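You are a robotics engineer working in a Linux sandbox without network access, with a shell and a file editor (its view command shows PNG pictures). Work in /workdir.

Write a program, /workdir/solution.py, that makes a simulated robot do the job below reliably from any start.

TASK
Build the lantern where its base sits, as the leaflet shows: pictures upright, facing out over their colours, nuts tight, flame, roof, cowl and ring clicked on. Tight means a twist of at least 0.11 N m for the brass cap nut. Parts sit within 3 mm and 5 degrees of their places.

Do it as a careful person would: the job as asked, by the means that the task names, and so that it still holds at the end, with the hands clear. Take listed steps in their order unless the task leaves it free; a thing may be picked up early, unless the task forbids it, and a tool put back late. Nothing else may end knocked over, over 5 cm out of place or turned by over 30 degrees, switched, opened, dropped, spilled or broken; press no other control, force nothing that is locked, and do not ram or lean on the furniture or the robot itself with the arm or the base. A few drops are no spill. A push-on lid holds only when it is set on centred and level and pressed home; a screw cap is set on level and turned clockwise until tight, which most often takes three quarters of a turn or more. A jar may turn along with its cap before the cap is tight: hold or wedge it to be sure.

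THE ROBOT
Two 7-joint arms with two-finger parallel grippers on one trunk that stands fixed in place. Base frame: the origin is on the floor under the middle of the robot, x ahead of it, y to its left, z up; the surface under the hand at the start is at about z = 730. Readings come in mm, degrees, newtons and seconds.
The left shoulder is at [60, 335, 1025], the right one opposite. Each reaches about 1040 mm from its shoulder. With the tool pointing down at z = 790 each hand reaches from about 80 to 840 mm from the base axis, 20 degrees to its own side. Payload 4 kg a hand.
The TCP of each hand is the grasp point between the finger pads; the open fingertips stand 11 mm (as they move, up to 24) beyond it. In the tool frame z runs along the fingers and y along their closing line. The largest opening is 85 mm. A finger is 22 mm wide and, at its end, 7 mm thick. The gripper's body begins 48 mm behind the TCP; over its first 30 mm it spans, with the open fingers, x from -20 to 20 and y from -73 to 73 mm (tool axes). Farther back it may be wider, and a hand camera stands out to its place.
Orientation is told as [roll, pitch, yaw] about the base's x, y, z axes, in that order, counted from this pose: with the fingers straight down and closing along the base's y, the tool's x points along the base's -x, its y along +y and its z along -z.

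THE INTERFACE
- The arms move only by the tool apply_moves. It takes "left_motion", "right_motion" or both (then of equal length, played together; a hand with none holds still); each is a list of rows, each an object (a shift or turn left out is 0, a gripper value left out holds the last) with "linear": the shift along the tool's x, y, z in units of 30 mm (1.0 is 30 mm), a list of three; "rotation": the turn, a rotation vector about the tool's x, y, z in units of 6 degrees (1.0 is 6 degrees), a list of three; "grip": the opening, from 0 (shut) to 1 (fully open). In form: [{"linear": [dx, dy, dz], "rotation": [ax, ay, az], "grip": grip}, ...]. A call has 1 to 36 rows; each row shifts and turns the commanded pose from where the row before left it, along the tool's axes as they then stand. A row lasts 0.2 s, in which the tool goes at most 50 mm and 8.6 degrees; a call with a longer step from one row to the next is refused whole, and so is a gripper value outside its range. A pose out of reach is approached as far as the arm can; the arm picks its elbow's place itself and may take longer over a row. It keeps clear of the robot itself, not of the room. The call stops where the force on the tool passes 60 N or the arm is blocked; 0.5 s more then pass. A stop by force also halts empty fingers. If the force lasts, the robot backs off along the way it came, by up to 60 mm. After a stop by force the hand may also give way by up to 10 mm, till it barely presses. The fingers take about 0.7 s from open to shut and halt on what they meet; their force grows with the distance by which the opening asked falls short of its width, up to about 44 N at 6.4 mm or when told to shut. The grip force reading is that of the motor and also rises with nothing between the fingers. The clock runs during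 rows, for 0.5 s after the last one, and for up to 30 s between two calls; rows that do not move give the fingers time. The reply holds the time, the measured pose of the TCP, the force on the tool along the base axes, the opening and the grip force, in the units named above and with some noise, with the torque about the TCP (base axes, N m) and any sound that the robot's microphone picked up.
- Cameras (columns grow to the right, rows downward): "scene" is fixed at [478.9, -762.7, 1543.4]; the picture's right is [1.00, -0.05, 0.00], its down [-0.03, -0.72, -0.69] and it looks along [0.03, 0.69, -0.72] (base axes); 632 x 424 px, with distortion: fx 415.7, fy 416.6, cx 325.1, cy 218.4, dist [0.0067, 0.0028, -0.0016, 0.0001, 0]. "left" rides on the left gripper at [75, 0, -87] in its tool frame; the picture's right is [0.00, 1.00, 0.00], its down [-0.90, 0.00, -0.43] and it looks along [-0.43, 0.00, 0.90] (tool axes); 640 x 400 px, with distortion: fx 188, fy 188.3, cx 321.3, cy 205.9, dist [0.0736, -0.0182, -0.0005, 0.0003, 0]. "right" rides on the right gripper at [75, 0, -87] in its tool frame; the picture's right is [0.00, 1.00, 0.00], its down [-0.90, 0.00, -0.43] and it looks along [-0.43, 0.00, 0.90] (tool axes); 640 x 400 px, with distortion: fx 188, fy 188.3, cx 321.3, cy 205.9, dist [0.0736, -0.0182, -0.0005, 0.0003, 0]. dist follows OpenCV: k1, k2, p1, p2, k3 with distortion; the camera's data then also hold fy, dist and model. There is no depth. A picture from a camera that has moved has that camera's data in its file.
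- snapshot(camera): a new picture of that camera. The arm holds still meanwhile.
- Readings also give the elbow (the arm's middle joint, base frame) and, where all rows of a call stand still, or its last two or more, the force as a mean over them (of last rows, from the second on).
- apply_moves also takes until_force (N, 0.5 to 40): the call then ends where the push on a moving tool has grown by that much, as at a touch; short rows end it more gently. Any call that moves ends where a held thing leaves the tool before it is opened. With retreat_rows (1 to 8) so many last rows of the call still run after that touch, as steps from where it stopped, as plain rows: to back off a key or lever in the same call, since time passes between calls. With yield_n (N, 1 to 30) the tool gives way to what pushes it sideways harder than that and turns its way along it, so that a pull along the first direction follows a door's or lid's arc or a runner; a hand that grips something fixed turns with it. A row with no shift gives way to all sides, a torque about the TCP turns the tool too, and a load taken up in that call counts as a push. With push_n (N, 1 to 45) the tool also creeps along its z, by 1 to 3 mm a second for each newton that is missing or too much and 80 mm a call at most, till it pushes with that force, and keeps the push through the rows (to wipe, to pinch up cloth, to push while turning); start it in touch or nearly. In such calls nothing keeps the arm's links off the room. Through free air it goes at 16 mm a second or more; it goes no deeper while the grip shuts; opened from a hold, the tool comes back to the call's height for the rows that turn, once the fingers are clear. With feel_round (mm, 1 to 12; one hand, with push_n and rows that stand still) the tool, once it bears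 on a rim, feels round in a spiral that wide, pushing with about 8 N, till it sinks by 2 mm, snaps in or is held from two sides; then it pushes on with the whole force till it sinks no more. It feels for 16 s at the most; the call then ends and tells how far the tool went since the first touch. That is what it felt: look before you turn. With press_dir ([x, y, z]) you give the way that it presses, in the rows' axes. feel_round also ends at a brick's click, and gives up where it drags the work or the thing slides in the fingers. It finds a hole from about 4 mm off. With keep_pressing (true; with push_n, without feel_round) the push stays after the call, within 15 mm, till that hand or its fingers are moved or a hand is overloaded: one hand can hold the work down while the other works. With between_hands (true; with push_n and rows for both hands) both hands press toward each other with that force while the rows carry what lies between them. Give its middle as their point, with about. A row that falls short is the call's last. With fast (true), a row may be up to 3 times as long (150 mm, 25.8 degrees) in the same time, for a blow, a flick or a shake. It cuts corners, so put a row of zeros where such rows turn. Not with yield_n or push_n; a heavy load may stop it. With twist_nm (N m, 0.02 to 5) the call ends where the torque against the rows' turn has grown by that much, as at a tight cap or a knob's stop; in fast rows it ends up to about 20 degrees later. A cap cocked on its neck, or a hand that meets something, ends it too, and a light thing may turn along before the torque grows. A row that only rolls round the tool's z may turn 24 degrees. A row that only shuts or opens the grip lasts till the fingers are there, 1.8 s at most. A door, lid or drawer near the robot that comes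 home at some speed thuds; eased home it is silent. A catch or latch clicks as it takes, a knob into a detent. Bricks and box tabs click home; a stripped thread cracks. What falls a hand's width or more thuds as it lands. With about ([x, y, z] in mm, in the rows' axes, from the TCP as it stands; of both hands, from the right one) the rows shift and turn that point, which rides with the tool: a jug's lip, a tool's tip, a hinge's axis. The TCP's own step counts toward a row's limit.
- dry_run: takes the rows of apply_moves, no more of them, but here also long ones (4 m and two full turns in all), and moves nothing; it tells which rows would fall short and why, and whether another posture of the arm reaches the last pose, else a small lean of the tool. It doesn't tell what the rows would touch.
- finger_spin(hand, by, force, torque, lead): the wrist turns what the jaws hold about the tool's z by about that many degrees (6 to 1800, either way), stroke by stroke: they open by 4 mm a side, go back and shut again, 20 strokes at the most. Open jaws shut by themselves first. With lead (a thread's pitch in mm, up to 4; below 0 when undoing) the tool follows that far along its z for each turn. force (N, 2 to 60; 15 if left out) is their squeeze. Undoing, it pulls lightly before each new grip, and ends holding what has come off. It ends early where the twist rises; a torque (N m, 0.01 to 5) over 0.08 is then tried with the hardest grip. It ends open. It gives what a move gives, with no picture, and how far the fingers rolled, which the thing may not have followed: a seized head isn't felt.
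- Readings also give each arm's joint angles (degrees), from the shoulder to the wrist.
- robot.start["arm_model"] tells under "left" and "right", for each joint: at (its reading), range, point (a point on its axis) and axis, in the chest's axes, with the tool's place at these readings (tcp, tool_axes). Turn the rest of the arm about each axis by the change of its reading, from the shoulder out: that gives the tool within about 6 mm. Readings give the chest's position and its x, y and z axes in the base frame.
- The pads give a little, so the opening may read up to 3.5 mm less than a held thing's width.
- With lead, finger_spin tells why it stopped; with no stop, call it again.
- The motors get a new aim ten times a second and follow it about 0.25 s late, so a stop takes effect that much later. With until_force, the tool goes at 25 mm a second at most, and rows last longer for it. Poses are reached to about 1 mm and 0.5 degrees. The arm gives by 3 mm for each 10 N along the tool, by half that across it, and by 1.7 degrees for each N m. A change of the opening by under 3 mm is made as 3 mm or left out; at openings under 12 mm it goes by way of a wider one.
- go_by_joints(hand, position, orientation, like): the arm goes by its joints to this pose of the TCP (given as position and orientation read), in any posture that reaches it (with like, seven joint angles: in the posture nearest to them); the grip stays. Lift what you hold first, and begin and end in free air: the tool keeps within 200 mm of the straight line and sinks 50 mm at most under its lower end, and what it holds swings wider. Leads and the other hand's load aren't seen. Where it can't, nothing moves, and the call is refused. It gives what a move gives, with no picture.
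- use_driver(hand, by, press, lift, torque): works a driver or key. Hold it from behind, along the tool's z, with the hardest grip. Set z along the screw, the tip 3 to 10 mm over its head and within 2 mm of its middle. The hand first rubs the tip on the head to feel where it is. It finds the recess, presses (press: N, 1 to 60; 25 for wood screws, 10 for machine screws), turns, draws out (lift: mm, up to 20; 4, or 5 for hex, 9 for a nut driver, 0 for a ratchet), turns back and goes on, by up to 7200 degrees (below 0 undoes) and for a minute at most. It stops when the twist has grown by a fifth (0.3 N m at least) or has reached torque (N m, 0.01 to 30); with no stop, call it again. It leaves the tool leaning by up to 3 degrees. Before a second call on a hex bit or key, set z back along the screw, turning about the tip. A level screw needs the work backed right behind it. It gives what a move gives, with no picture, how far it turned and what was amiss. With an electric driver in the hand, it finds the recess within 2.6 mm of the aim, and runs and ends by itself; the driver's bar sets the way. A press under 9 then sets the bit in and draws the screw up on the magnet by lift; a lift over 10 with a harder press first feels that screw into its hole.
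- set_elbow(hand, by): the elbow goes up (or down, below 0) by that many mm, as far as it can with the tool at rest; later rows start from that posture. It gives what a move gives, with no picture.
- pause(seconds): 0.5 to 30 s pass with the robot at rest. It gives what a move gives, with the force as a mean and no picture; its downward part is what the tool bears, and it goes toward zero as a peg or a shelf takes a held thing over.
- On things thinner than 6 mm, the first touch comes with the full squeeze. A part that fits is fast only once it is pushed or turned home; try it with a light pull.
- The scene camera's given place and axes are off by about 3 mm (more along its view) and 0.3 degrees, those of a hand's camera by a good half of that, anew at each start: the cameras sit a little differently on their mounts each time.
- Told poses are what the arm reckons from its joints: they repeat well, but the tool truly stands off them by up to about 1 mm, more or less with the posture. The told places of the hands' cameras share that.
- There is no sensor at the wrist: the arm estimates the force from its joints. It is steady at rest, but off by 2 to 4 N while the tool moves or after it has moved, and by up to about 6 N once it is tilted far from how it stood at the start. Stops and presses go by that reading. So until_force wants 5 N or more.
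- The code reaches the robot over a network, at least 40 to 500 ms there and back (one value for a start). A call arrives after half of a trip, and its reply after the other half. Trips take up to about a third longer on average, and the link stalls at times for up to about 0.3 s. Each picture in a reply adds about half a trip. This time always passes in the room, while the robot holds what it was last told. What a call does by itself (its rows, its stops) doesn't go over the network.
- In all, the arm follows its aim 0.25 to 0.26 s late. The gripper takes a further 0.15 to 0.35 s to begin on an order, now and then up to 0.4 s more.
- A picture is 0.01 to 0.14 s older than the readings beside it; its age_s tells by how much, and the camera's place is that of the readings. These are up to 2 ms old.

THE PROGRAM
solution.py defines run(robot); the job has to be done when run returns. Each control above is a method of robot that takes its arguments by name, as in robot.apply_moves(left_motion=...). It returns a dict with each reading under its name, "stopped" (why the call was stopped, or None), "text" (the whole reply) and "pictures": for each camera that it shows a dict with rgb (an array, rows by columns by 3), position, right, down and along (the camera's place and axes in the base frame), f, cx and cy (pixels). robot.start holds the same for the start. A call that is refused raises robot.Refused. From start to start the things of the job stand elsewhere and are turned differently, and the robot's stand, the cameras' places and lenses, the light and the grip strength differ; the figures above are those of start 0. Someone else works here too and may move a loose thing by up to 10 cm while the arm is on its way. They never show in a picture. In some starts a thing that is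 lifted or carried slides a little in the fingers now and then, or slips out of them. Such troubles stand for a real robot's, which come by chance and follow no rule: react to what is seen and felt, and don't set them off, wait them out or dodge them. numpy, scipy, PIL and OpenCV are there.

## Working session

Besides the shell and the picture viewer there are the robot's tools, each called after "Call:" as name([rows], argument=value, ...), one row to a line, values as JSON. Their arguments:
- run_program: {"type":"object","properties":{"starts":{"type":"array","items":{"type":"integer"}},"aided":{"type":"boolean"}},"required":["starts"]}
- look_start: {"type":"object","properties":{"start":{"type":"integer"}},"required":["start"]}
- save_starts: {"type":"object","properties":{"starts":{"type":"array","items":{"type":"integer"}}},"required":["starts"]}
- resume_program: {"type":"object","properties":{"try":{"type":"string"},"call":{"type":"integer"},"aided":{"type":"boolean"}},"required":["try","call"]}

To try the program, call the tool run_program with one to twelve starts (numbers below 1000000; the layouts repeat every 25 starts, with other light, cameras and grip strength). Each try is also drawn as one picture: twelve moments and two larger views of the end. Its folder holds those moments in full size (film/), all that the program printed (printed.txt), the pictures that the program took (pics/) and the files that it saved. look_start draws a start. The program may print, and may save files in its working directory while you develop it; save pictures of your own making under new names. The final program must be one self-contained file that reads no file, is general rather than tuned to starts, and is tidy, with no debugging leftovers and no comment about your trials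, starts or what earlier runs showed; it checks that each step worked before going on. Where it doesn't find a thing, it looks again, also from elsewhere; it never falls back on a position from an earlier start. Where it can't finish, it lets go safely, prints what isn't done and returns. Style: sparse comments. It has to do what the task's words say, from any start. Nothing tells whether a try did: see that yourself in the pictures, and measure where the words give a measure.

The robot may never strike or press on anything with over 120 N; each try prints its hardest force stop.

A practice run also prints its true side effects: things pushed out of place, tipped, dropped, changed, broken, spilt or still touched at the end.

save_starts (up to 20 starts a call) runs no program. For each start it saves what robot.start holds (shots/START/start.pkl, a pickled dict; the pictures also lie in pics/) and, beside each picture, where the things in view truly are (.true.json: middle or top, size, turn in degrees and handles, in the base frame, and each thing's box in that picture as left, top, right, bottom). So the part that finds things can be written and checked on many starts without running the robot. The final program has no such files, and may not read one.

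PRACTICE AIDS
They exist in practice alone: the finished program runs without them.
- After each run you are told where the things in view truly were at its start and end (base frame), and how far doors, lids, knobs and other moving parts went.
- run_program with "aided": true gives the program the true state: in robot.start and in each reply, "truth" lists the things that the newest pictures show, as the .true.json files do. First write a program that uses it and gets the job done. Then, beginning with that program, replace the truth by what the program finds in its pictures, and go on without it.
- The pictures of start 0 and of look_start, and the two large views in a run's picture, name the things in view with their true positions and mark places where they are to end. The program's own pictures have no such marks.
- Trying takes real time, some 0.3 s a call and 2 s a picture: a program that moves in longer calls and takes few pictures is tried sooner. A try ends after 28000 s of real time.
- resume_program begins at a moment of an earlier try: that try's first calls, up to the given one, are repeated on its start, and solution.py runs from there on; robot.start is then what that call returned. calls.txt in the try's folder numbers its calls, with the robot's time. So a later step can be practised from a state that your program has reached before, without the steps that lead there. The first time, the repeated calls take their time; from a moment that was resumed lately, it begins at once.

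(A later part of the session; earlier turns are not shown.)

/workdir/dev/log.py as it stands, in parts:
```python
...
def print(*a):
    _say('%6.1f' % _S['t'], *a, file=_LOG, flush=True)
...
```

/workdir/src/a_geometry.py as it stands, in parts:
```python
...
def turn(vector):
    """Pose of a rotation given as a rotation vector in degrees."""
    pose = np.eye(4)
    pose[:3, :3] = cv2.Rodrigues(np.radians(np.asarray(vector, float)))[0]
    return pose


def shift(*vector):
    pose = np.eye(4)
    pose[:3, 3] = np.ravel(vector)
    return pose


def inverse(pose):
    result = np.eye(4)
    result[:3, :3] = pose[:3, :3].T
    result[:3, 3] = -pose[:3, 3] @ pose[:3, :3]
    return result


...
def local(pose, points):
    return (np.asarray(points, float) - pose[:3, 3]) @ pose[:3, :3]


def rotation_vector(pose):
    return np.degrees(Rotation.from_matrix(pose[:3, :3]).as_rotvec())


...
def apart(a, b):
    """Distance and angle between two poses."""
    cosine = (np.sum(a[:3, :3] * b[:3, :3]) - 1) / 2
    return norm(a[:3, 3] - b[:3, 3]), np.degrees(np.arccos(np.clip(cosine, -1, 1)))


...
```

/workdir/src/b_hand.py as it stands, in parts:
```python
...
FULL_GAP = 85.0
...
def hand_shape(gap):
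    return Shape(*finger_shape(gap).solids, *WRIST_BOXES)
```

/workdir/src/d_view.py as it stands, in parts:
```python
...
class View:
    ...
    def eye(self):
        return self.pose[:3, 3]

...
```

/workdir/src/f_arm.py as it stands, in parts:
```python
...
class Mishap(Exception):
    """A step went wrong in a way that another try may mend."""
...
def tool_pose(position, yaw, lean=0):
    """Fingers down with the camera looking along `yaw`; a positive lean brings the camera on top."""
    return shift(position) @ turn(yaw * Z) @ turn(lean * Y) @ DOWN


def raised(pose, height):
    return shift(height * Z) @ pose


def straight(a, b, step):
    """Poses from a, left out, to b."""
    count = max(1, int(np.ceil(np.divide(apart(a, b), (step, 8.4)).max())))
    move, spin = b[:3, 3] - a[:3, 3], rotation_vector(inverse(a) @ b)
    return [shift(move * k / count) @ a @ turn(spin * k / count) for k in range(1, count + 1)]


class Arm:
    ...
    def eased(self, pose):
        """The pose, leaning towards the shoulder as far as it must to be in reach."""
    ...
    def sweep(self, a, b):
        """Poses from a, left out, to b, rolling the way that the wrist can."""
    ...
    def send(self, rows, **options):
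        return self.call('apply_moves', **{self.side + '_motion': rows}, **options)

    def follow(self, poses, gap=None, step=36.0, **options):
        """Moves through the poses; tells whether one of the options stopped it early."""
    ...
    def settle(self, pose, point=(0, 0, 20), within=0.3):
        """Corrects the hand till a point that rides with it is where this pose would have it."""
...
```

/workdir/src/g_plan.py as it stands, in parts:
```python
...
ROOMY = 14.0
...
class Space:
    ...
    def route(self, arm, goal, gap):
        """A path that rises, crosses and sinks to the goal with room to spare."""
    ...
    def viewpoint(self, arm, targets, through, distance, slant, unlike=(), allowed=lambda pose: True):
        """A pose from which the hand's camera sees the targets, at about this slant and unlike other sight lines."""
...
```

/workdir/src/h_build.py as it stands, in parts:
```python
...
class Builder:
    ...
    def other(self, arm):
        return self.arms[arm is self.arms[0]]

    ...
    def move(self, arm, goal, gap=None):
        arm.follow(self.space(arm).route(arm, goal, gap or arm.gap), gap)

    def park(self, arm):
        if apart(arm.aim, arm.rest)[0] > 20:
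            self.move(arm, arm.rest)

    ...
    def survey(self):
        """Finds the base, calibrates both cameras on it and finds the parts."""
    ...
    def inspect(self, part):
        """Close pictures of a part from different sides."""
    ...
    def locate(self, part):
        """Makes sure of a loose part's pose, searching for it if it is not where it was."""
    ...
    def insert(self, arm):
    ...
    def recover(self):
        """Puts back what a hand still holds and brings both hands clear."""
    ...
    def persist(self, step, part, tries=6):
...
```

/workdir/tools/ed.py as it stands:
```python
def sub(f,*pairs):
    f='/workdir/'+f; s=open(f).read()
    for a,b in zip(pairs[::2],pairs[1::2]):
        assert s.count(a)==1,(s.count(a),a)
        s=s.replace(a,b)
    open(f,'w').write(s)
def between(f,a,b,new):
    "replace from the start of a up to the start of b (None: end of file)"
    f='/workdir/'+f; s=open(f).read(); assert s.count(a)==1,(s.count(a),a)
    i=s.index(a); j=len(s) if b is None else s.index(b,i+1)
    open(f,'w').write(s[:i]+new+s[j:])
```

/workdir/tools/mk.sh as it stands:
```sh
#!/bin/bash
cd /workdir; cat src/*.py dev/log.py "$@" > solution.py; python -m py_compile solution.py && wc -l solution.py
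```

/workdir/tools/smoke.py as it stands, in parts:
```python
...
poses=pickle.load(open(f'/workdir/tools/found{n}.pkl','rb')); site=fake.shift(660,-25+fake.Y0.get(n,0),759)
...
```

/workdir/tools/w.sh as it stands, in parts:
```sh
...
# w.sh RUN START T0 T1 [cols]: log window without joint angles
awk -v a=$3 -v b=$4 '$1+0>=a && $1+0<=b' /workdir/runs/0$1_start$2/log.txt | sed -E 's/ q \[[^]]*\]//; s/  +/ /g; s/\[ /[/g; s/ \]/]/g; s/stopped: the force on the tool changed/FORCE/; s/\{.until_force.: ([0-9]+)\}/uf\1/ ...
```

View /workdir/start0/pics/000_scene.png

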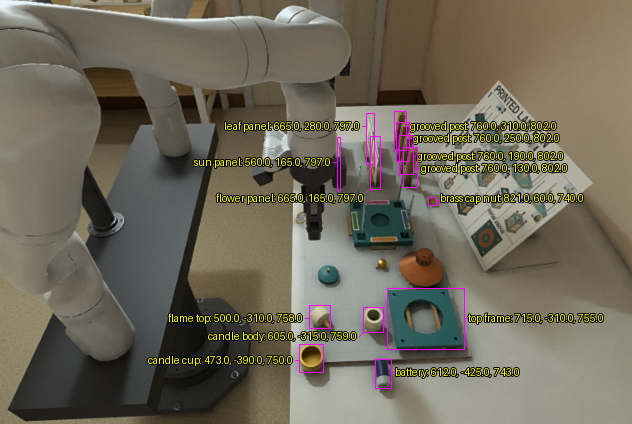

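```bash
cd /workdir && cat tools/det.py tools/sv.py tools/truth.py; grep FOUND runs/013_start0/log.txt runs/013_start11/log.txt | cut -c1-100 | grep -v -E "post|panel"
```

```text
import sys,time; sys.path.insert(0,'/workdir/tools')
from dev import *
cv2.setNumThreads(1)
for s in map(int,sys.argv[1:]):
    t0=time.time(); arms,V,hv,sc=mkscene(s); T=truths(V); out=''
    b=find_base([V['sr1'],V['cl2']],759); out+=str(b[:2,3]-sc.site[:2,3])
    for k in SEARCH_ORDER:
        ps=[p for p in sc.parts if p.shape is k and p.pose is None]
        if ps: sc.discover(ps,hv)
    for p in sc.parts:
        if p.pose is None: out+=' MISSING '+p.name; continue
        tt=[t for t in T if p.name in t['name']]
        if tt:
            t=min(tt,key=lambda t:norm(t['centre']-p.centre)); d=norm(t['centre']-p.centre); a=angle(p.pose[:3,2],Z)-t['tilt']
            if (d<35 or p.shape is not NUT) and (d>2.5 or abs(a)>5): out+=' %s(%.0fmm %.0f/%d)'%(p.name,d,a,t['tilt'])
        if p.shape is RING: out+=' ring %.0f'%angle(p.pose[:3,2],Z)
        if p.mark and p.pose[0,1]>0: out+=' FLIPPED'
    print(s,int(time.time()-t0),out,flush=True)
    pickle.dump([p.pose for p in sc.parts],open(f'/workdir/tools/found{s}.pkl','wb'))
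"""sv.py RUN START:VIEW[:KIND] ... : the fit that used this view, drawn in all its views"""
import sys; sys.path.insert(0,'/workdir/tools')
from dev import *
run=int(sys.argv[1]); L=[]; size=int(os.environ.get('S',300))
for a in sys.argv[2:]:
    s,n,*k=a.split(':'); s,n=int(s),int(n)
    kind,vs,p0,(pose,sup),tag=[f for f in rfits(run,s) if n in [m for m,_ in f[1]] and (not k or f[0]==k[0])][-1]
    for m,vp in vs:
        v=rview(run,s,m,vp); K=KINDS[kind]; c=carry(pose,K.centre); half=K.radius*1.5
        if 'sight' in tag and K.radius>60: c=carry(pose,(0,0,0 if not k else 120)); half=32 if K is POST else 80
        L.append(label(vdots(v,carry(pose,visible_edges(v,K,pose)[0]),c,half,size),f'{s}:{m} {kind} {sup:.2f}'))
show(tile(L,int(os.environ.get('N',4))))
import json,glob,sys
def load(s):
    seen={}
    for c in ['scene','left','right']:
        d=json.load(open(f'/workdir/shots/{s}/pics/000_{c}.true.json'))
        for t in d['things']:
            seen[(t['name'],tuple(t.get('centre',t.get('top',[]))))]=t
    return list(seen.values())
if __name__=='__main__':
    for s in sys.argv[1:]:
        print('start',s, json.load(open(f'/workdir/shots/{s}/pics/000_scene.json'))['position'])
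        for t in sorted(load(s),key=lambda t:t['name']):
            print('  ',t['name'],*[v for k,v in t.items() if k not in('name','box')])
runs/013_start0/log.txt:  94.5 FOUND candle cup [ 473.5 -389.9  750. ] 0
runs/013_start0/log.txt:  94.5 FOUND candle body [ 605.3 -315.4  759.1] 0
runs/013_start0/log.txt:  94.5 FOUND battery [ 613.  -423.8  742.3] 90
runs/013_start0/log.txt:  94.5 FOUND flame top [ 500.6 -310.   757.2] 90
runs/013_start0/log.txt:  94.5 FOUND top frame [ 714.9 -310.   754.2] 0
runs/013_start0/log.txt:  94.5 FOUND cap nut [472.9 157.1 748.5] 0
runs/013_start0/log.txt:  94.5 FOUND cap nut [ 647.8 -159.5  747.9] 0
runs/013_start0/log.txt:  94.5 FOUND cap nut [514.8 256.7 747.8] 1
runs/013_start0/log.txt:  94.5 FOUND cap nut [821.5  60.3 739.5] 89
runs/013_start0/log.txt:  94.5 FOUND roof [ 740.2 -175.3  772.6] 0
runs/013_start0/log.txt:  94.5 FOUND cowl [ 517.1 -184.3  752.3] 1
runs/013_start0/log.txt:  94.5 FOUND ring [457.7  15.2 747.9] 99
runs/013_start11/log.txt:  88.8 FOUND candle cup [ 572.4 -246.6  750.9] 0
runs/013_start11/log.txt:  88.8 FOUND candle body [ 600.3 -488.1  750.4] 0
runs/013_start11/log.txt:  88.8 FOUND battery [ 589.6 -356.8  764.3] 1
runs/013_start11/log.txt:  88.8 FOUND flame top [ 606.7 -146.7  757.9] 90
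runs/013_start11/log.txt:  88.8 FOUND top frame [ 715.3 -310.2  754.9] 0
runs/013_start11/log.txt:  88.8 FOUND cap nut [479.6 172.  748.5] 0
runs/013_start11/log.txt:  88.8 FOUND cap nut [ 471.9 -221.8  749. ] 0
runs/013_start11/log.txt:  88.8 FOUND cap nut [ 468.1 -299.1  749.2] 0
runs/013_start11/log.txt:  88.8 FOUND cap nut [740.6  91.1 748.7] 0
runs/013_start11/log.txt:  88.8 FOUND roof [ 740.5 -175.4  773.4] 1
runs/013_start11/log.txt:  88.8 FOUND cowl [527.2 -95.3 752.7] 1
runs/013_start11/log.txt:  88.8 FOUND ring [ 485.9 -355.7  746.1] 96
```

```bash
cd /workdir && cat > /tmp/e.py <<'EOF'
import sys; sys.path.insert(0,'/workdir/tools')
from ed import *
between('src/g_plan.py', "    def route(self", "    def viewpoint(", '''    def route(self, arm, goal, gap):
        """A path that rises, crosses and sinks to the goal with room to spare; the gap changes while it crosses."""
        def least_room(poses, gaps, enough):
            riders = [(hand_shape(g), np.eye(4)) for g in set(np.round(gaps))]
            riders += [(arm.part.shape, arm.hold)] if arm.part else []
            least = np.inf
            for a, b in zip(poses, poses[1:]):
                for pose in straight(a, b, 16):
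                    least = min([least] + [self.room(shape, pose @ at) for shape, at in riders])
                    if least < enough:
                        return least
            return least

        start, best = arm.aim, (0.5, None)
        heights = np.array([start[2, 3], goal[2, 3]])
        for pull, extra in itertools.product((0, 120), (None, 0, 25, 50, 80, 110, 150, 190, 240)):
            lifts = (0, 0) if extra is None else heights.max() + extra - heights
            first, last = (arm.eased(raised(pose, lift)) for pose, lift in zip((start, goal), lifts))
            across = arm.sweep(first, last)
            if pull:
                middle = shift(-pull * X) @ across[len(across) // 2]
                across = arm.sweep(first, middle) + arm.sweep(middle, last)
            room = least_room([first] + across, (arm.gap, gap), best[0])
            if room > best[0] and least_room([start, first], [arm.gap], 0) > 0 < least_room([goal, last], [gap], 0):
                waiting = [last] * (6 - len(across)) if abs(gap - arm.gap) > 3 else []
                best = room, [first] + across + waiting + [goal]
                if room >= ROOMY:
                    break
        if best[1] is None:
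            raise Mishap(f'the {arm.side} hand has no clear way')
        return best[1]

''')
between('src/f_arm.py', "    def follow(self", "    def settle(", '''    def follow(self, poses, gap=None, step=36.0, **options):
        """Moves through the poses, setting the gap after the first; tells whether one of the options stopped it."""
        legs = [straight(a, b, step) for a, b in zip([self.aim] + poses, poses)]
        path = sum(legs, [])
        rows = [{'linear': list(local(a, b[:3, 3]) / 30), 'rotation': list(rotation_vector(inverse(a) @ b) / 6)}
                for a, b in zip([self.aim] + path, path)]
        if gap is not None:
            rows[len(legs[0])]['grip'] = min(gap / FULL_GAP, 1.0)
        for first in range(0, len(rows), 36):
            stopped, end = self.send(rows[first:first + 36], **options), path[first:first + 36][-1]
            if stopped and options:
                return True
            if stopped or np.greater(apart(self.pose, end), (18, 8)).any():
                self.aim = self.pose
                raise Mishap(f'the {self.side} arm was held up')
            self.aim = end
        return False

''')
EOF
python /tmp/e.py
cat > exp/x14.py <<'EOF'

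def _exp(self):
    global LIMIT, TRIES
    LIMIT, TRIES = 640, 3
    self.survey(); P = self.scene.parts
    do = lambda p: self.persist(self.install, p)
    if _START in (3, 7, 13, 14):
        for k in {3: (0, 2), 7: (1, 3), 13: (3, 0), 14: (2, 1)}[_START]: do(P[13 + k])
    elif _START in (15, 16, 17, 24, 8):
        roof, cowl, ring = P[-3:]
        self.locate(roof)
        roof.seat = shift(roof.pose[:3, 3]); roof.pose = roof.seat
        cowl.seat = roof.seat @ shift(61 * Z); ring.seat = cowl.seat @ shift(20 * Z) @ turn(90 * Z)
        do(cowl); do(ring); self.inspect(ring); self.recover()
    elif _START == 18:
        rs = np.random.RandomState(1)
        for arm in self.arms:
            self.park(self.other(arm))
            for base in tool_pose((605, -25, 990), 180, 20), tool_pose((715, -25, 980), 180 - 60 * arm.sign, 20):
                base = arm.eased(base)
                self.move(arm, base)
                for mode in range(4):
                    for k in range(5):
                        goal = shift(*rs.uniform(-1.2, 1.2, 2), 0) @ base @ turn(rs.uniform(-.5, .5, 3))
                        if mode == 0: arm.follow([goal])
                        if mode == 1: arm.follow([raised(goal, 4), goal], step=2)
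                        if mode == 2: arm.follow([goal]); arm.settle(goal)
                        if mode == 3: arm.follow([raised(goal, 15), goal], step=5)
                        print('SETTLE', arm.side, mode, *np.round(arm.pose[:3, 3] - goal[:3, 3], 2), *np.round(rotation_vector(arm.pose @ inverse(goal)), 2))
        for p in P[:1]: do(p)
    else:
        for p in P[:8]: do(p)
Builder.build = _exp
EOF
tools/mk.sh exp/x14.py && OMP_NUM_THREADS=1 python tools/smoke.py 8; (OMP_NUM_THREADS=1 nohup python tools/det.py 1 2 4 5 6 8 9 10 12 19 22 23 > /tmp/det.txt 2>&1 &)
```

```text
1827 solution.py
2
sim 275 calls 81 pics 41
```

Call:
run_program(starts=[3,5,7,13,14,15,16,17,18,20,21,24], aided=true)

```text
start 3: the program ran to its end; ended at 645 s after 320 calls; force stops 0; side effects: lantern nut0 is still touched; picture: runs/014_start3/film.png
truly, at the start (base frame, mm): candle cup middle [605.0, -240.0, 750.0], turned 180.0 degrees; candle body middle [503.0, -466.0, 750.0], turned 126.0 degrees; battery middle [543.0, -430.0, 743.0], turned 180.0 degrees; grooved post middle [760.0, 310.0, 802.0], turned -90.0 degrees; grooved post middle [760.0, 250.0, 802.0], turned -90.0 degrees; grooved post middle [760.0, 190.0, 802.0], turned -90.0 degrees; grooved post middle [760.0, 130.0, 802.0], turned -90.0 degrees; leaf panel middle [665.0, 280.0, 797.0], turned -90.0 degrees; sun panel middle [560.0, 165.0, 797.0], turned -90.0 degrees; wave panel middle [560.0, 280.0, 797.0], turned -90.0 degrees; flower panel middle [665.0, 165.0, 797.0], turned -90.0 degrees; top frame middle [715.0, -310.0, 755.0], turned -90.0 degrees; flame top middle [516.0, -285.0, 758.0], turned -21.0 degrees; brass cap nut middle [473.0, -14.0, 749.0], turned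 143.0 degrees; brass cap nut middle [554.0, -214.0, 749.0], turned -138.0 degrees; brass cap nut middle [772.0, -61.0, 749.0], turned -12.0 degrees
truly, at the end (base frame, mm): candle cup middle [605.0, -240.0, 750.0], turned 180.0 degrees; candle body middle [503.0, -466.0, 750.0], turned 126.0 degrees; battery middle [543.0, -430.0, 743.0], turned 180.0 degrees; grooved post middle [760.0, 310.0, 802.0], turned -90.0 degrees; grooved post middle [760.0, 250.0, 802.0], turned -90.0 degrees; grooved post middle [760.0, 190.0, 802.0], turned -90.0 degrees; grooved post middle [760.0, 130.0, 802.0], turned -90.0 degrees; leaf panel middle [665.0, 280.0, 797.0], turned -90.0 degrees; sun panel middle [560.0, 165.0, 797.0], turned -90.0 degrees; wave panel middle [560.0, 280.0, 797.0], turned -90.0 degrees; flower panel middle [665.0, 165.0, 797.0], turned -90.0 degrees; top frame middle [715.0, -310.0, 755.0], turned -90.0 degrees; flame top middle [517.0, -283.0, 758.0], turned 50.0 degrees; brass cap nut middle [604.0, -81.0, 910.0], turned 143.0 degrees; brass cap nut middle [554.0, -214.0, 749.0], turned -138.0 degrees; brass cap nut middle [772.0, -61.0, 749.0], turned -12.0 degrees
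GAVE UP cap nut
GUARD

start 5: the program ran to its end; ended at 640 s after 255 calls; force stops 0; side effects: lantern post1 is still touched; picture: runs/014_start5/film.png
truly, at the start (base frame, mm): candle cup middle [627.0, -89.0, 750.0], turned -179.0 degrees; candle body middle [606.0, -411.0, 750.0], turned -41.0 degrees; battery middle [583.0, -332.0, 764.0], turned 110.0 degrees; grooved post middle [760.0, 360.0, 802.0], turned -90.0 degrees; grooved post middle [760.0, 300.0, 802.0], turned -90.0 degrees; grooved post middle [760.0, 240.0, 802.0], turned -90.0 degrees; grooved post middle [760.0, 180.0, 802.0], turned -90.0 degrees; leaf panel middle [665.0, 330.0, 797.0], turned -90.0 degrees; sun panel middle [560.0, 215.0, 797.0], turned -90.0 degrees; wave panel middle [560.0, 330.0, 797.0], turned -90.0 degrees; flower panel middle [665.0, 215.0, 797.0], turned -90.0 degrees; top frame middle [715.0, -260.0, 755.0], turned -90.0 degrees; flame top middle [475.0, -324.0, 758.0], turned -50.0 degrees; brass cap nut middle [468.0, 180.0, 749.0], turned -35.0 degrees; brass cap nut middle [516.0, 149.0, 749.0], turned 77.0 degrees; brass cap nut middle [483.0, 330.0, 749.0], turned 25.0 degrees
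truly, at the end (base frame, mm): candle cup middle [661.0, 24.0, 762.0], turned -166.0 degrees; candle body middle [662.0, 24.0, 775.0], turned -2.0 degrees; grooved post middle [760.0, 360.0, 802.0], turned -90.0 degrees; grooved post middle [606.0, -30.0, 814.0], turned -180.0 degrees; grooved post middle [715.0, 80.0, 814.0], turned -90.0 degrees; grooved post middle [715.0, -30.0, 814.0], turned -89.0 degrees; leaf panel middle [665.0, 330.0, 797.0], turned -90.0 degrees; sun panel middle [560.0, 215.0, 797.0], turned -90.0 degrees; wave panel middle [560.0, 330.0, 797.0], turned -90.0 degrees; flower panel middle [665.0, 215.0, 797.0], turned -90.0 degrees; top frame middle [715.0, -260.0, 755.0], turned -90.0 degrees; flame top middle [662.0, 24.0, 819.0], turned -54.0 degrees; brass cap nut middle [468.0, 180.0, 749.0], turned -35.0 degrees; brass cap nut middle [516.0, 149.0, 749.0], turned 77.0 degrees; brass cap nut middle [448.0, -174.0, 743.0], turned 87.0 degrees; lantern roof middle [740.0, -125.0, 773.0], turned 180.0 degrees
GUARD

start 7: the program ran to its end; ended at 705 s after 201 calls; force stops 0; side effects: none; picture: runs/014_start7/film.png
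truly, at the start (base frame, mm): candle cup middle [562.0, -296.0, 750.0], turned -87.0 degrees; candle body middle [665.0, -474.0, 750.0], turned 22.0 degrees; battery middle [648.0, -532.0, 755.0], turned -110.0 degrees; grooved post middle [760.0, 260.0, 802.0], turned -90.0 degrees; grooved post middle [760.0, 200.0, 802.0], turned -90.0 degrees; grooved post middle [760.0, 140.0, 802.0], turned -90.0 degrees; grooved post middle [760.0, 80.0, 802.0], turned -90.0 degrees; leaf panel middle [665.0, 230.0, 797.0], turned -90.0 degrees; sun panel middle [560.0, 115.0, 797.0], turned -90.0 degrees; wave panel middle [560.0, 230.0, 797.0], turned -90.0 degrees; flower panel middle [665.0, 115.0, 797.0], turned -90.0 degrees; top frame middle [715.0, -360.0, 755.0], turned -90.0 degrees; flame top middle [483.0, -222.0, 758.0], turned 38.0 degrees; brass cap nut middle [499.0, -99.0, 749.0], turned 106.0 degrees; brass cap nut middle [633.0, 85.0, 749.0], turned 27.0 degrees; brass cap nut middle [442.0, 175.0, 740.0], turned 91.0 degrees
truly, at the end (base frame, mm): candle cup middle [562.0, -296.0, 750.0], turned -87.0 degrees; candle body middle [665.0, -474.0, 750.0], turned 22.0 degrees; battery middle [648.0, -532.0, 755.0], turned -110.0 degrees; grooved post middle [760.0, 260.0, 802.0], turned -90.0 degrees; grooved post middle [760.0, 200.0, 802.0], turned -90.0 degrees; grooved post middle [760.0, 140.0, 802.0], turned -90.0 degrees; grooved post middle [760.0, 80.0, 802.0], turned -90.0 degrees; leaf panel middle [665.0, 230.0, 797.0], turned -90.0 degrees; sun panel middle [560.0, 115.0, 797.0], turned -90.0 degrees; wave panel middle [560.0, 230.0, 797.0], turned -90.0 degrees; flower panel middle [665.0, 115.0, 797.0], turned -90.0 degrees; top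 frame middle [715.0, -360.0, 755.0], turned -90.0 degrees; flame top middle [485.0, -220.0, 758.0], turned 52.0 degrees; brass cap nut middle [499.0, -99.0, 749.0], turned 106.0 degrees; brass cap nut middle [633.0, 85.0, 749.0], turned 27.0 degrees; brass cap nut middle [602.0, 84.0, 749.0], turned -177.0 degrees
GAVE UP cap nut
GUARD

start 13: the program ran to its end; ended at 534 s after 257 calls; force stops 0; side effects: none; picture: runs/014_start13/film.png
truly, at the start (base frame, mm): candle cup middle [554.0, -237.0, 750.0], turned -124.0 degrees; candle body middle [510.0, -460.0, 750.0], turned -25.0 degrees; battery middle [661.0, -432.0, 755.0], turned 117.0 degrees; grooved post middle [760.0, 310.0, 802.0], turned -90.0 degrees; grooved post middle [760.0, 250.0, 802.0], turned -90.0 degrees; grooved post middle [760.0, 190.0, 802.0], turned -90.0 degrees; grooved post middle [760.0, 130.0, 802.0], turned -90.0 degrees; leaf panel middle [665.0, 280.0, 797.0], turned -90.0 degrees; sun panel middle [560.0, 165.0, 797.0], turned -90.0 degrees; wave panel middle [560.0, 280.0, 797.0], turned -90.0 degrees; flower panel middle [665.0, 165.0, 797.0], turned -90.0 degrees; top frame middle [715.0, -310.0, 755.0], turned -90.0 degrees; flame top middle [468.0, -258.0, 758.0], turned 19.0 degrees; brass cap nut middle [442.0, 29.0, 740.0], turned 105.0 degrees; brass cap nut middle [509.0, -157.0, 749.0], turned -156.0 degrees; brass cap nut middle [701.0, 98.0, 749.0], turned -154.0 degrees
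truly, at the end (base frame, mm): candle cup middle [554.0, -237.0, 750.0], turned -124.0 degrees; candle body middle [510.0, -460.0, 750.0], turned -25.0 degrees; battery middle [661.0, -432.0, 755.0], turned 117.0 degrees; grooved post middle [761.0, 310.0, 802.0], turned -90.0 degrees; grooved post middle [761.0, 250.0, 802.0], turned -90.0 degrees; grooved post middle [760.0, 190.0, 802.0], turned -90.0 degrees; grooved post middle [760.0, 130.0, 802.0], turned -90.0 degrees; sun panel middle [560.0, 165.0, 797.0], turned -90.0 degrees; top frame middle [715.0, -310.0, 755.0], turned -90.0 degrees; flame top middle [471.0, -256.0, 758.0], turned 45.0 degrees; brass cap nut middle [442.0, 29.0, 740.0], turned 105.0 degrees; brass cap nut middle [509.0, -157.0, 749.0], turned -156.0 degrees; brass cap nut middle [557.0, 81.0, 749.0], turned -22.0 degrees; lantern roof middle [740.0, -175.0, 773.0], turned 180.0 degrees; chimney cowl middle [467.0, -89.0, 753.0], turned -29.0 degrees; carrying ring middle [484.0, 70.0, 746.0], turned -166.0 degrees
GAVE UP cap nut
GAVE UP cap nut

start 14: the program ran to its end; ended at 575 s after 227 calls; force stops 0; side effects: none; picture: runs/014_start14/film.png
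truly, at the start (base frame, mm): candle cup middle [504.0, 80.0, 750.0], turned -152.0 degrees; candle body middle [591.0, -452.0, 750.0], turned 39.0 degrees; battery middle [686.0, -437.0, 755.0], turned 154.0 degrees; grooved post middle [760.0, 310.0, 802.0], turned -90.0 degrees; grooved post middle [760.0, 250.0, 802.0], turned -90.0 degrees; grooved post middle [760.0, 190.0, 802.0], turned -90.0 degrees; grooved post middle [760.0, 130.0, 802.0], turned -90.0 degrees; leaf panel middle [665.0, 280.0, 797.0], turned -90.0 degrees; sun panel middle [560.0, 165.0, 797.0], turned -90.0 degrees; wave panel middle [560.0, 280.0, 797.0], turned -90.0 degrees; flower panel middle [665.0, 165.0, 797.0], turned -90.0 degrees; top frame middle [715.0, -310.0, 755.0], turned -90.0 degrees; flame top middle [484.0, -286.0, 758.0], turned 83.0 degrees; brass cap nut middle [717.0, 123.0, 749.0], turned -66.0 degrees; brass cap nut middle [511.0, 235.0, 749.0], turned 70.0 degrees; brass cap nut middle [465.0, 147.0, 749.0], turned 37.0 degrees
truly, at the end (base frame, mm): candle cup middle [504.0, 80.0, 750.0], turned -152.0 degrees; candle body middle [591.0, -452.0, 750.0], turned 39.0 degrees; battery middle [686.0, -437.0, 755.0], turned 154.0 degrees; grooved post middle [760.0, 310.0, 802.0], turned -90.0 degrees; grooved post middle [760.0, 250.0, 802.0], turned -90.0 degrees; grooved post middle [760.0, 190.0, 802.0], turned -90.0 degrees; grooved post middle [760.0, 130.0, 802.0], turned -90.0 degrees; leaf panel middle [665.0, 280.0, 797.0], turned -90.0 degrees; sun panel middle [560.0, 165.0, 797.0], turned -90.0 degrees; wave panel middle [560.0, 280.0, 797.0], turned -90.0 degrees; flower panel middle [665.0, 165.0, 797.0], turned -90.0 degrees; top frame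 middle [715.0, -310.0, 755.0], turned -90.0 degrees; flame top middle [487.0, -286.0, 758.0], turned 7.0 degrees; brass cap nut middle [717.0, 123.0, 749.0], turned -66.0 degrees; brass cap nut middle [716.0, 31.0, 895.0], turned 33.0 degrees; brass cap nut middle [465.0, 147.0, 749.0], turned 37.0 degrees
GAVE UP cap nut

start 15: the program ran to its end; ended at 468 s after 210 calls; force stops 0; side effects: none; picture: runs/014_start15/film.png
truly, at the start (base frame, mm): candle cup middle [479.0, -229.0, 750.0], turned -76.0 degrees; candle body middle [508.0, -461.0, 750.0], turned -114.0 degrees; battery middle [515.0, -344.0, 764.0], turned -55.0 degrees; grooved post middle [760.0, 310.0, 802.0], turned -90.0 degrees; grooved post middle [760.0, 250.0, 802.0], turned -90.0 degrees; grooved post middle [760.0, 190.0, 802.0], turned -90.0 degrees; grooved post middle [760.0, 130.0, 802.0], turned -90.0 degrees; leaf panel middle [665.0, 280.0, 797.0], turned -90.0 degrees; sun panel middle [560.0, 165.0, 797.0], turned -90.0 degrees; wave panel middle [560.0, 280.0, 797.0], turned -90.0 degrees; flower panel middle [665.0, 165.0, 797.0], turned -90.0 degrees; top frame middle [715.0, -310.0, 755.0], turned -90.0 degrees; flame top middle [482.0, -153.0, 758.0], turned 36.0 degrees; brass cap nut middle [524.0, 306.0, 749.0], turned -86.0 degrees; brass cap nut middle [641.0, -180.0, 749.0], turned 166.0 degrees; brass cap nut middle [522.0, 256.0, 749.0], turned -158.0 degrees
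truly, at the end (base frame, mm): candle cup middle [479.0, -229.0, 750.0], turned -76.0 degrees; candle body middle [508.0, -461.0, 750.0], turned -114.0 degrees; battery middle [515.0, -344.0, 764.0], turned -55.0 degrees; grooved post middle [760.0, 310.0, 802.0], turned -90.0 degrees; grooved post middle [760.0, 250.0, 802.0], turned -90.0 degrees; grooved post middle [760.0, 190.0, 802.0], turned -90.0 degrees; grooved post middle [760.0, 130.0, 802.0], turned -90.0 degrees; leaf panel middle [665.0, 280.0, 797.0], turned -90.0 degrees; sun panel middle [560.0, 165.0, 797.0], turned -90.0 degrees; wave panel middle [560.0, 280.0, 797.0], turned -90.0 degrees; flower panel middle [665.0, 165.0, 797.0], turned -90.0 degrees; top frame middle [715.0, -310.0, 755.0], turned -90.0 degrees; flame top middle [484.0, -155.0, 758.0], turned -52.0 degrees; brass cap nut middle [524.0, 306.0, 749.0], turned -86.0 degrees; brass cap nut middle [641.0, -180.0, 749.0], turned 166.0 degrees; brass cap nut middle [522.0, 256.0, 749.0], turned -158.0 degrees
GAVE UP ring

start 16: the program ran to its end; ended at 302 s after 108 calls; force stops 0; side effects: none; picture: runs/014_start16/film.png
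truly, at the start (base frame, mm): candle cup middle [507.0, -85.0, 750.0], turned 61.0 degrees; candle body middle [571.0, -319.0, 759.0], turned 5.0 degrees; battery middle [507.0, -371.0, 764.0], turned 17.0 degrees; grooved post middle [760.0, 310.0, 802.0], turned -90.0 degrees; grooved post middle [760.0, 250.0, 802.0], turned -90.0 degrees; grooved post middle [760.0, 190.0, 802.0], turned -90.0 degrees; grooved post middle [760.0, 130.0, 802.0], turned -90.0 degrees; leaf panel middle [665.0, 280.0, 797.0], turned -90.0 degrees; sun panel middle [560.0, 165.0, 797.0], turned -90.0 degrees; wave panel middle [560.0, 280.0, 797.0], turned -90.0 degrees; flower panel middle [665.0, 165.0, 797.0], turned -90.0 degrees; top frame middle [715.0, -310.0, 755.0], turned -90.0 degrees; flame top middle [460.0, -272.0, 758.0], turned 149.0 degrees; brass cap nut middle [538.0, -243.0, 749.0], turned 144.0 degrees; brass cap nut middle [605.0, 107.0, 749.0], turned 118.0 degrees; brass cap nut middle [472.0, 4.0, 749.0], turned 148.0 degrees
truly, at the end (base frame, mm): candle cup middle [507.0, -85.0, 750.0], turned 61.0 degrees; candle body middle [571.0, -319.0, 759.0], turned 5.0 degrees; battery middle [507.0, -371.0, 764.0], turned 17.0 degrees; grooved post middle [760.0, 310.0, 802.0], turned -90.0 degrees; grooved post middle [760.0, 250.0, 802.0], turned -90.0 degrees; grooved post middle [760.0, 190.0, 802.0], turned -90.0 degrees; grooved post middle [760.0, 130.0, 802.0], turned -90.0 degrees; leaf panel middle [665.0, 280.0, 797.0], turned -90.0 degrees; sun panel middle [560.0, 165.0, 797.0], turned -90.0 degrees; wave panel middle [560.0, 280.0, 797.0], turned -90.0 degrees; flower panel middle [665.0, 165.0, 797.0], turned -90.0 degrees; top frame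 middle [715.0, -310.0, 755.0], turned -90.0 degrees; flame top middle [462.0, -270.0, 758.0], turned 60.0 degrees; brass cap nut middle [538.0, -243.0, 749.0], turned 144.0 degrees; brass cap nut middle [605.0, 107.0, 749.0], turned 118.0 degrees; brass cap nut middle [472.0, 4.0, 749.0], turned 148.0 degrees
GAVE UP ring

start 17: the program ran to its end; ended at 359 s after 145 calls; force stops 0; side effects: none; picture: runs/014_start17/film.png
truly, at the start (base frame, mm): candle cup middle [468.0, -63.0, 750.0], turned -3.0 degrees; candle body middle [630.0, -446.0, 750.0], turned 83.0 degrees; battery middle [565.0, -453.0, 755.0], turned 10.0 degrees; grooved post middle [760.0, 310.0, 802.0], turned -90.0 degrees; grooved post middle [760.0, 250.0, 802.0], turned -90.0 degrees; grooved post middle [760.0, 190.0, 802.0], turned -90.0 degrees; grooved post middle [760.0, 130.0, 802.0], turned -90.0 degrees; leaf panel middle [665.0, 280.0, 797.0], turned -90.0 degrees; sun panel middle [560.0, 165.0, 797.0], turned -90.0 degrees; wave panel middle [560.0, 280.0, 797.0], turned -90.0 degrees; flower panel middle [665.0, 165.0, 797.0], turned -90.0 degrees; top frame middle [715.0, -310.0, 755.0], turned -90.0 degrees; flame top middle [573.0, -244.0, 758.0], turned 49.0 degrees; brass cap nut middle [571.0, -126.0, 749.0], turned 101.0 degrees; brass cap nut middle [446.0, 187.0, 740.0], turned 89.0 degrees; brass cap nut middle [648.0, 82.0, 749.0], turned -134.0 degrees
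truly, at the end (base frame, mm): candle cup middle [468.0, -63.0, 750.0], turned -3.0 degrees; candle body middle [630.0, -446.0, 750.0], turned 83.0 degrees; battery middle [565.0, -453.0, 755.0], turned 10.0 degrees; grooved post middle [760.0, 310.0, 802.0], turned -90.0 degrees; grooved post middle [760.0, 250.0, 802.0], turned -90.0 degrees; grooved post middle [760.0, 190.0, 802.0], turned -90.0 degrees; grooved post middle [760.0, 130.0, 802.0], turned -90.0 degrees; leaf panel middle [665.0, 280.0, 797.0], turned -90.0 degrees; sun panel middle [560.0, 165.0, 797.0], turned -90.0 degrees; wave panel middle [560.0, 280.0, 797.0], turned -90.0 degrees; flower panel middle [665.0, 165.0, 797.0], turned -90.0 degrees; top frame middle [715.0, -310.0, 755.0], turned -90.0 degrees; flame top middle [571.0, -242.0, 758.0], turned 121.0 degrees; brass cap nut middle [571.0, -126.0, 749.0], turned 101.0 degrees; brass cap nut middle [446.0, 187.0, 740.0], turned 89.0 degrees; brass cap nut middle [648.0, 82.0, 749.0], turned -134.0 degrees

start 18: the program ran to its end; ended at 414 s after 228 calls; force stops 0; side effects: none; picture: runs/014_start18/film.png
truly, at the start (base frame, mm): candle cup middle [455.0, -245.0, 749.0], turned 81.0 degrees; candle body middle [558.0, -338.0, 759.0], turned -113.0 degrees; battery middle [648.0, -493.0, 755.0], turned 53.0 degrees; grooved post middle [760.0, 310.0, 802.0], turned -90.0 degrees; grooved post middle [760.0, 250.0, 802.0], turned -90.0 degrees; grooved post middle [760.0, 190.0, 802.0], turned -90.0 degrees; grooved post middle [760.0, 130.0, 802.0], turned -90.0 degrees; leaf panel middle [665.0, 280.0, 797.0], turned -90.0 degrees; sun panel middle [560.0, 165.0, 797.0], turned -90.0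 degrees; wave panel middle [560.0, 280.0, 797.0], turned -90.0 degrees; flower panel middle [665.0, 165.0, 797.0], turned -90.0 degrees; top frame middle [715.0, -310.0, 755.0], turned -90.0 degrees; flame top middle [540.0, -201.0, 758.0], turned 2.0 degrees; brass cap nut middle [448.0, 83.0, 740.0], turned -81.0 degrees; brass cap nut middle [475.0, 253.0, 749.0], turned 25.0 degrees; brass cap nut middle [481.0, -156.0, 749.0], turned 39.0 degrees
truly, at the end (base frame, mm): candle cup middle [660.0, -26.0, 762.0], turned 158.0 degrees; battery middle [648.0, -493.0, 755.0], turned 53.0 degrees; grooved post middle [760.0, 310.0, 802.0], turned -90.0 degrees; grooved post middle [760.0, 250.0, 802.0], turned -90.0 degrees; grooved post middle [760.0, 190.0, 802.0], turned -90.0 degrees; grooved post middle [760.0, 130.0, 802.0], turned -90.0 degrees; leaf panel middle [665.0, 280.0, 797.0], turned -90.0 degrees; sun panel middle [560.0, 165.0, 797.0], turned -90.0 degrees; wave panel middle [560.0, 280.0, 797.0], turned -90.0 degrees; flower panel middle [665.0, 165.0, 797.0], turned -90.0 degrees; top frame middle [715.0, -310.0, 755.0], turned -90.0 degrees; flame top middle [541.0, -199.0, 758.0], turned 66.0 degrees; brass cap nut middle [448.0, 83.0, 740.0], turned -81.0 degrees; brass cap nut middle [475.0, 253.0, 749.0], turned 25.0 degrees; brass cap nut middle [481.0, -156.0, 749.0], turned 39.0 degrees; brass cap nut middle [493.0, -8.0, 749.0], turned -83.0 degrees

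start 20: the program ran to its end; ended at 641 s after 262 calls; force stops 0; side effects: none; picture: runs/014_start20/film.png
truly, at the start (base frame, mm): candle cup middle [569.0, -237.0, 750.0], turned -8.0 degrees; candle body middle [629.0, -451.0, 750.0], turned -65.0 degrees; battery middle [529.0, -327.0, 764.0], turned -55.0 degrees; grooved post middle [760.0, 310.0, 802.0], turned -90.0 degrees; grooved post middle [760.0, 250.0, 802.0], turned -90.0 degrees; grooved post middle [760.0, 190.0, 802.0], turned -90.0 degrees; grooved post middle [760.0, 130.0, 802.0], turned -90.0 degrees; leaf panel middle [665.0, 280.0, 797.0], turned -90.0 degrees; sun panel middle [560.0, 165.0, 797.0], turned -90.0 degrees; wave panel middle [560.0, 280.0, 797.0], turned -90.0 degrees; flower panel middle [665.0, 165.0, 797.0], turned -90.0 degrees; top frame middle [715.0, -310.0, 755.0], turned -90.0 degrees; flame top middle [477.0, -216.0, 758.0], turned -18.0 degrees; brass cap nut middle [477.0, 156.0, 749.0], turned -96.0 degrees; brass cap nut middle [461.0, 96.0, 749.0], turned 93.0 degrees; brass cap nut middle [489.0, -86.0, 749.0], turned -119.0 degrees
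truly, at the end (base frame, mm): candle cup middle [661.0, -24.0, 762.0], turned 6.0 degrees; candle body middle [662.0, -24.0, 775.0], turned -19.0 degrees; grooved post middle [760.0, 310.0, 802.0], turned -90.0 degrees; grooved post middle [606.0, -79.0, 814.0], turned -180.0 degrees; grooved post middle [715.0, 30.0, 814.0], turned -90.0 degrees; grooved post middle [715.0, -80.0, 814.0], turned -90.0 degrees; leaf panel middle [665.0, 280.0, 797.0], turned -90.0 degrees; sun panel middle [560.0, 165.0, 797.0], turned -90.0 degrees; wave panel middle [560.0, 280.0, 797.0], turned -90.0 degrees; flower panel middle [665.0, 165.0, 797.0], turned -90.0 degrees; top frame middle [715.0, -310.0, 755.0], turned -90.0 degrees; flame top middle [662.0, -24.0, 819.0], turned 103.0 degrees; brass cap nut middle [477.0, 156.0, 749.0], turned -96.0 degrees; brass cap nut middle [461.0, 96.0, 749.0], turned 93.0 degrees; brass cap nut middle [489.0, -86.0, 749.0], turned -119.0 degrees; brass cap nut middle [696.0, 80.0, 749.0], turned 178.0 degrees
GUARD

start 21: the program ran to its end; ended at 647 s after 276 calls; force stops 0; side effects: lantern post0 is still touched; picture: runs/014_start21/film.png
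truly, at the start (base frame, mm): candle cup middle [605.0, -240.0, 750.0], turned 180.0 degrees; candle body middle [522.0, -304.0, 759.0], turned -160.0 degrees; battery middle [515.0, -440.0, 755.0], turned -165.0 degrees; grooved post middle [760.0, 310.0, 802.0], turned -90.0 degrees; grooved post middle [760.0, 250.0, 802.0], turned -90.0 degrees; grooved post middle [760.0, 190.0, 802.0], turned -90.0 degrees; grooved post middle [760.0, 130.0, 802.0], turned -90.0 degrees; leaf panel middle [665.0, 280.0, 797.0], turned -90.0 degrees; sun panel middle [560.0, 165.0, 797.0], turned -90.0 degrees; wave panel middle [560.0, 280.0, 797.0], turned -90.0 degrees; flower panel middle [665.0, 165.0, 797.0], turned -90.0 degrees; top frame middle [715.0, -310.0, 755.0], turned -90.0 degrees; flame top middle [511.0, -109.0, 758.0], turned 30.0 degrees; brass cap nut middle [797.0, 11.0, 749.0], turned -133.0 degrees; brass cap nut middle [495.0, 16.0, 749.0], turned -35.0 degrees; brass cap nut middle [507.0, 75.0, 749.0], turned -95.0 degrees
truly, at the end (base frame, mm): candle cup middle [661.0, -25.0, 762.0], turned -168.0 degrees; candle body middle [661.0, -25.0, 775.0], turned -147.0 degrees; grooved post middle [606.0, 31.0, 984.0], turned -90.0 degrees; grooved post middle [605.0, -80.0, 814.0], turned -180.0 degrees; grooved post middle [715.0, 29.0, 814.0], turned -90.0 degrees; grooved post middle [715.0, -81.0, 814.0], turned -90.0 degrees; leaf panel middle [665.0, 280.0, 797.0], turned -90.0 degrees; sun panel middle [560.0, 165.0, 797.0], turned -90.0 degrees; wave panel middle [560.0, 280.0, 797.0], turned -90.0 degrees; flower panel middle [665.0, 165.0, 797.0], turned -90.0 degrees; top frame middle [715.0, -310.0, 755.0], turned -90.0 degrees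; flame top middle [661.0, -25.0, 819.0], turned -78.0 degrees; brass cap nut middle [797.0, 11.0, 749.0], turned -133.0 degrees; brass cap nut middle [495.0, 16.0, 749.0], turned -35.0 degrees; brass cap nut middle [507.0, 75.0, 749.0], turned -95.0 degrees; brass cap nut middle [525.0, -41.0, 749.0], turned 93.0 degrees
GUARD

start 24: the program ran to its end; ended at 641 s after 316 calls; force stops 0; side effects: lantern cowl on the floor; picture: runs/014_start24/film.png
truly, at the start (base frame, mm): candle cup middle [486.0, -392.0, 750.0], turned 102.0 degrees; candle body middle [671.0, -434.0, 750.0], turned 152.0 degrees; battery middle [533.0, -330.0, 764.0], turned -46.0 degrees; grooved post middle [760.0, 310.0, 802.0], turned -90.0 degrees; grooved post middle [760.0, 250.0, 802.0], turned -90.0 degrees; grooved post middle [760.0, 190.0, 802.0], turned -90.0 degrees; grooved post middle [760.0, 130.0, 802.0], turned -90.0 degrees; leaf panel middle [665.0, 280.0, 797.0], turned -90.0 degrees; sun panel middle [560.0, 165.0, 797.0], turned -90.0 degrees; wave panel middle [560.0, 280.0, 797.0], turned -90.0 degrees; flower panel middle [665.0, 165.0, 797.0], turned -90.0 degrees; top frame middle [715.0, -310.0, 755.0], turned -90.0 degrees; flame top middle [527.0, -96.0, 758.0], turned -165.0 degrees; brass cap nut middle [494.0, 204.0, 749.0], turned 167.0 degrees; brass cap nut middle [762.0, -46.0, 749.0], turned -143.0 degrees; brass cap nut middle [562.0, -48.0, 749.0], turned 99.0 degrees
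truly, at the end (base frame, mm): candle cup middle [486.0, -392.0, 750.0], turned 102.0 degrees; candle body middle [671.0, -434.0, 750.0], turned 152.0 degrees; battery middle [533.0, -330.0, 764.0], turned -46.0 degrees; grooved post middle [760.0, 310.0, 802.0], turned -90.0 degrees; grooved post middle [760.0, 250.0, 802.0], turned -90.0 degrees; grooved post middle [760.0, 190.0, 802.0], turned -90.0 degrees; grooved post middle [760.0, 130.0, 802.0], turned -90.0 degrees; leaf panel middle [665.0, 280.0, 797.0], turned -90.0 degrees; sun panel middle [560.0, 165.0, 797.0], turned -90.0 degrees; wave panel middle [560.0, 280.0, 797.0], turned -90.0 degrees; flower panel middle [665.0, 165.0, 797.0], turned -90.0 degrees; top frame middle [715.0, -310.0, 755.0], turned -90.0 degrees; flame top middle [528.0, -99.0, 758.0], turned -80.0 degrees; brass cap nut middle [494.0, 204.0, 749.0], turned 167.0 degrees; brass cap nut middle [762.0, -46.0, 749.0], turned -143.0 degrees; brass cap nut middle [562.0, -48.0, 749.0], turned 99.0 degrees
GAVE UP cowl
GAVE UP ring
GUARD
```

```bash
cd /workdir; cat /tmp/det.txt; for s in 3 5 7 13 14 15 16 17 18 20 21 24; do cp runs/014_start$s/found.pkl tools/found$s.pkl; done
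for s in 3 7 13 14; do echo == $s; grep -E "PICKED|Trouble|GAVE|DONE|CAUGHT|LOWERED" runs/014_start$s/log.txt | sed -E 's/ +/ /g; s/tilt.*//' | cut -c1-100 | head -14; done
```

```text
1 56 [0. 0.] candle body(3mm 0/0) ring 99
2 57 [0. 0.] battery(3mm 2/0) FLIPPED ring 100
4 290 [0. 0.] flame top(4mm -1/90) FLIPPED ring 109
5 104 [0. 0.] candle body(414mm 90/0) FLIPPED ring 100
6 116 [ 0. -1.] FLIPPED ring 101
8 42 [0. 1.] cap nut(3mm -7/30) ring 101
9 40 [0. 0.] ring 100
10 44 [ 0. -1.] ring 100
12 59 [ 0. -1.] FLIPPED cap nut(1mm -87/87) ring 100
19 47 [0. 1.] ring 100
22 44 [0. 1.] FLIPPED ring 109
23 50 [0. 0.] ring 101
== 3
 151.1 Trouble: the cap nut cannot be reached.
 184.0 Trouble: the cap nut cannot be reached.
 217.5 Trouble: the cap nut cannot be reached.
 217.5 GAVE UP cap nut the cap nut could not be fitted
 263.9 PICKED cap nut right cost 1.3 open 38.8 lean 0->0 TRUE-est [-0.7 0. -0.4] 
 286.8 LOWERED cap nut proud 0.5 TRUE-est [ 0.7 0.1 -0.1] 
 289.9 CAUGHT False
 303.4 LOWERED cap nut proud 0.6 TRUE-est [-0.1 0.1 -0.4] 
 306.8 CAUGHT False
 320.0 LOWERED cap nut proud 0.2 TRUE-est [-0.4 0.4 -0. ] 
 323.1 CAUGHT False
 336.9 LOWERED cap nut proud 0.1 TRUE-est [-0.3 1.2 0.1] 
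 340.3 CAUGHT False
 355.5 LOWERED cap nut proud 0.9 TRUE-est [-0.2 0.8 -0.6] 
== 7
 149.7 Trouble: the cap nut has moved.
 181.7 Trouble: the cap nut has moved.
 215.1 Trouble: the cap nut has moved.
 215.1 GAVE UP cap nut the cap nut could not be fitted
 263.1 PICKED cap nut right cost 4.4 open 38.8 lean 29->60 TRUE-est [-0.3 -0.3 -0.8] 
 283.8 LOWERED cap nut proud 5.9 TRUE-est [ 0.9 -2.4 0.9] 
 288.7 LOWERED cap nut proud 0.6 TRUE-est [ 0.6 -2.1 1.2] 
 291.3 CAUGHT False
 301.3 LOWERED cap nut proud -0.2 TRUE-est [ 0.4 -0.8 0.4] 
 303.8 CAUGHT False
 312.8 LOWERED cap nut proud -0.4 TRUE-est [ 0.2 -0.8 0.7] 
 315.3 CAUGHT False
 325.6 LOWERED cap nut proud 0.1 TRUE-est [ 0.3 -0.4 0.3] 
 328.5 CAUGHT False
== 13
 165.7 Trouble: the fingers missed the cap nut.
 207.7 Trouble: the cap nut cannot be reached.
 218.7 Trouble: no camera gets near the cap nut.
 218.7 GAVE UP cap nut the cap nut could not be fitted
 252.0 PICKED cap nut left cost 3.2 open 38.8 lean 30->30 TRUE-est [ 0.2 -0.2 0.5] 
 272.9 LOWERED cap nut proud 0.1 TRUE-est [-206.7 -76.8 -150.8] 
 276.4 CAUGHT False
 286.6 LOWERED cap nut proud 8.3 TRUE-est [0. 0.2 0.9] 
 308.6 LOWERED cap nut proud 5.0 TRUE-est [-0.6 -0.5 1.2] 
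 311.4 Trouble: the left arm was held up.
 319.5 Trouble: the left arm was held up.
 385.7 PICKED cap nut right cost 4.1 open 38.8 lean 52->37 TRUE-est [-0.3 -0.7 0.8] 
 407.4 LOWERED cap nut proud -0.9 TRUE-est [-0. -1.2 0.2] 
 410.1 CAUGHT False
== 14
 122.1 Trouble: no camera gets near the cap nut.
 122.1 Trouble: no camera gets near the cap nut.
 122.1 Trouble: no camera gets near the cap nut.
 122.1 GAVE UP cap nut the cap nut could not be fitted
 164.2 PICKED cap nut left cost 2.6 open 38.8 lean 20->20 TRUE-est [-0.2 0.1 0.7] 
 186.0 LOWERED cap nut proud 0.4 TRUE-est [ 0.2 -0.7 -0.1] 
 189.1 CAUGHT False
 199.5 LOWERED cap nut proud 0.7 TRUE-est [ 0.1 -0.6 -0.2] 
 203.1 CAUGHT False
 215.5 LOWERED cap nut proud 0.7 TRUE-est [-0. -0.3 0.1] 
 219.2 CAUGHT False
 231.9 LOWERED cap nut proud -1.6 TRUE-est [ 1.6 -0.7 5.2] 
 234.0 CAUGHT False
 245.5 LOWERED cap nut proud -1.3 TRUE-est [ 0.1 -0.5 14. ] 
```

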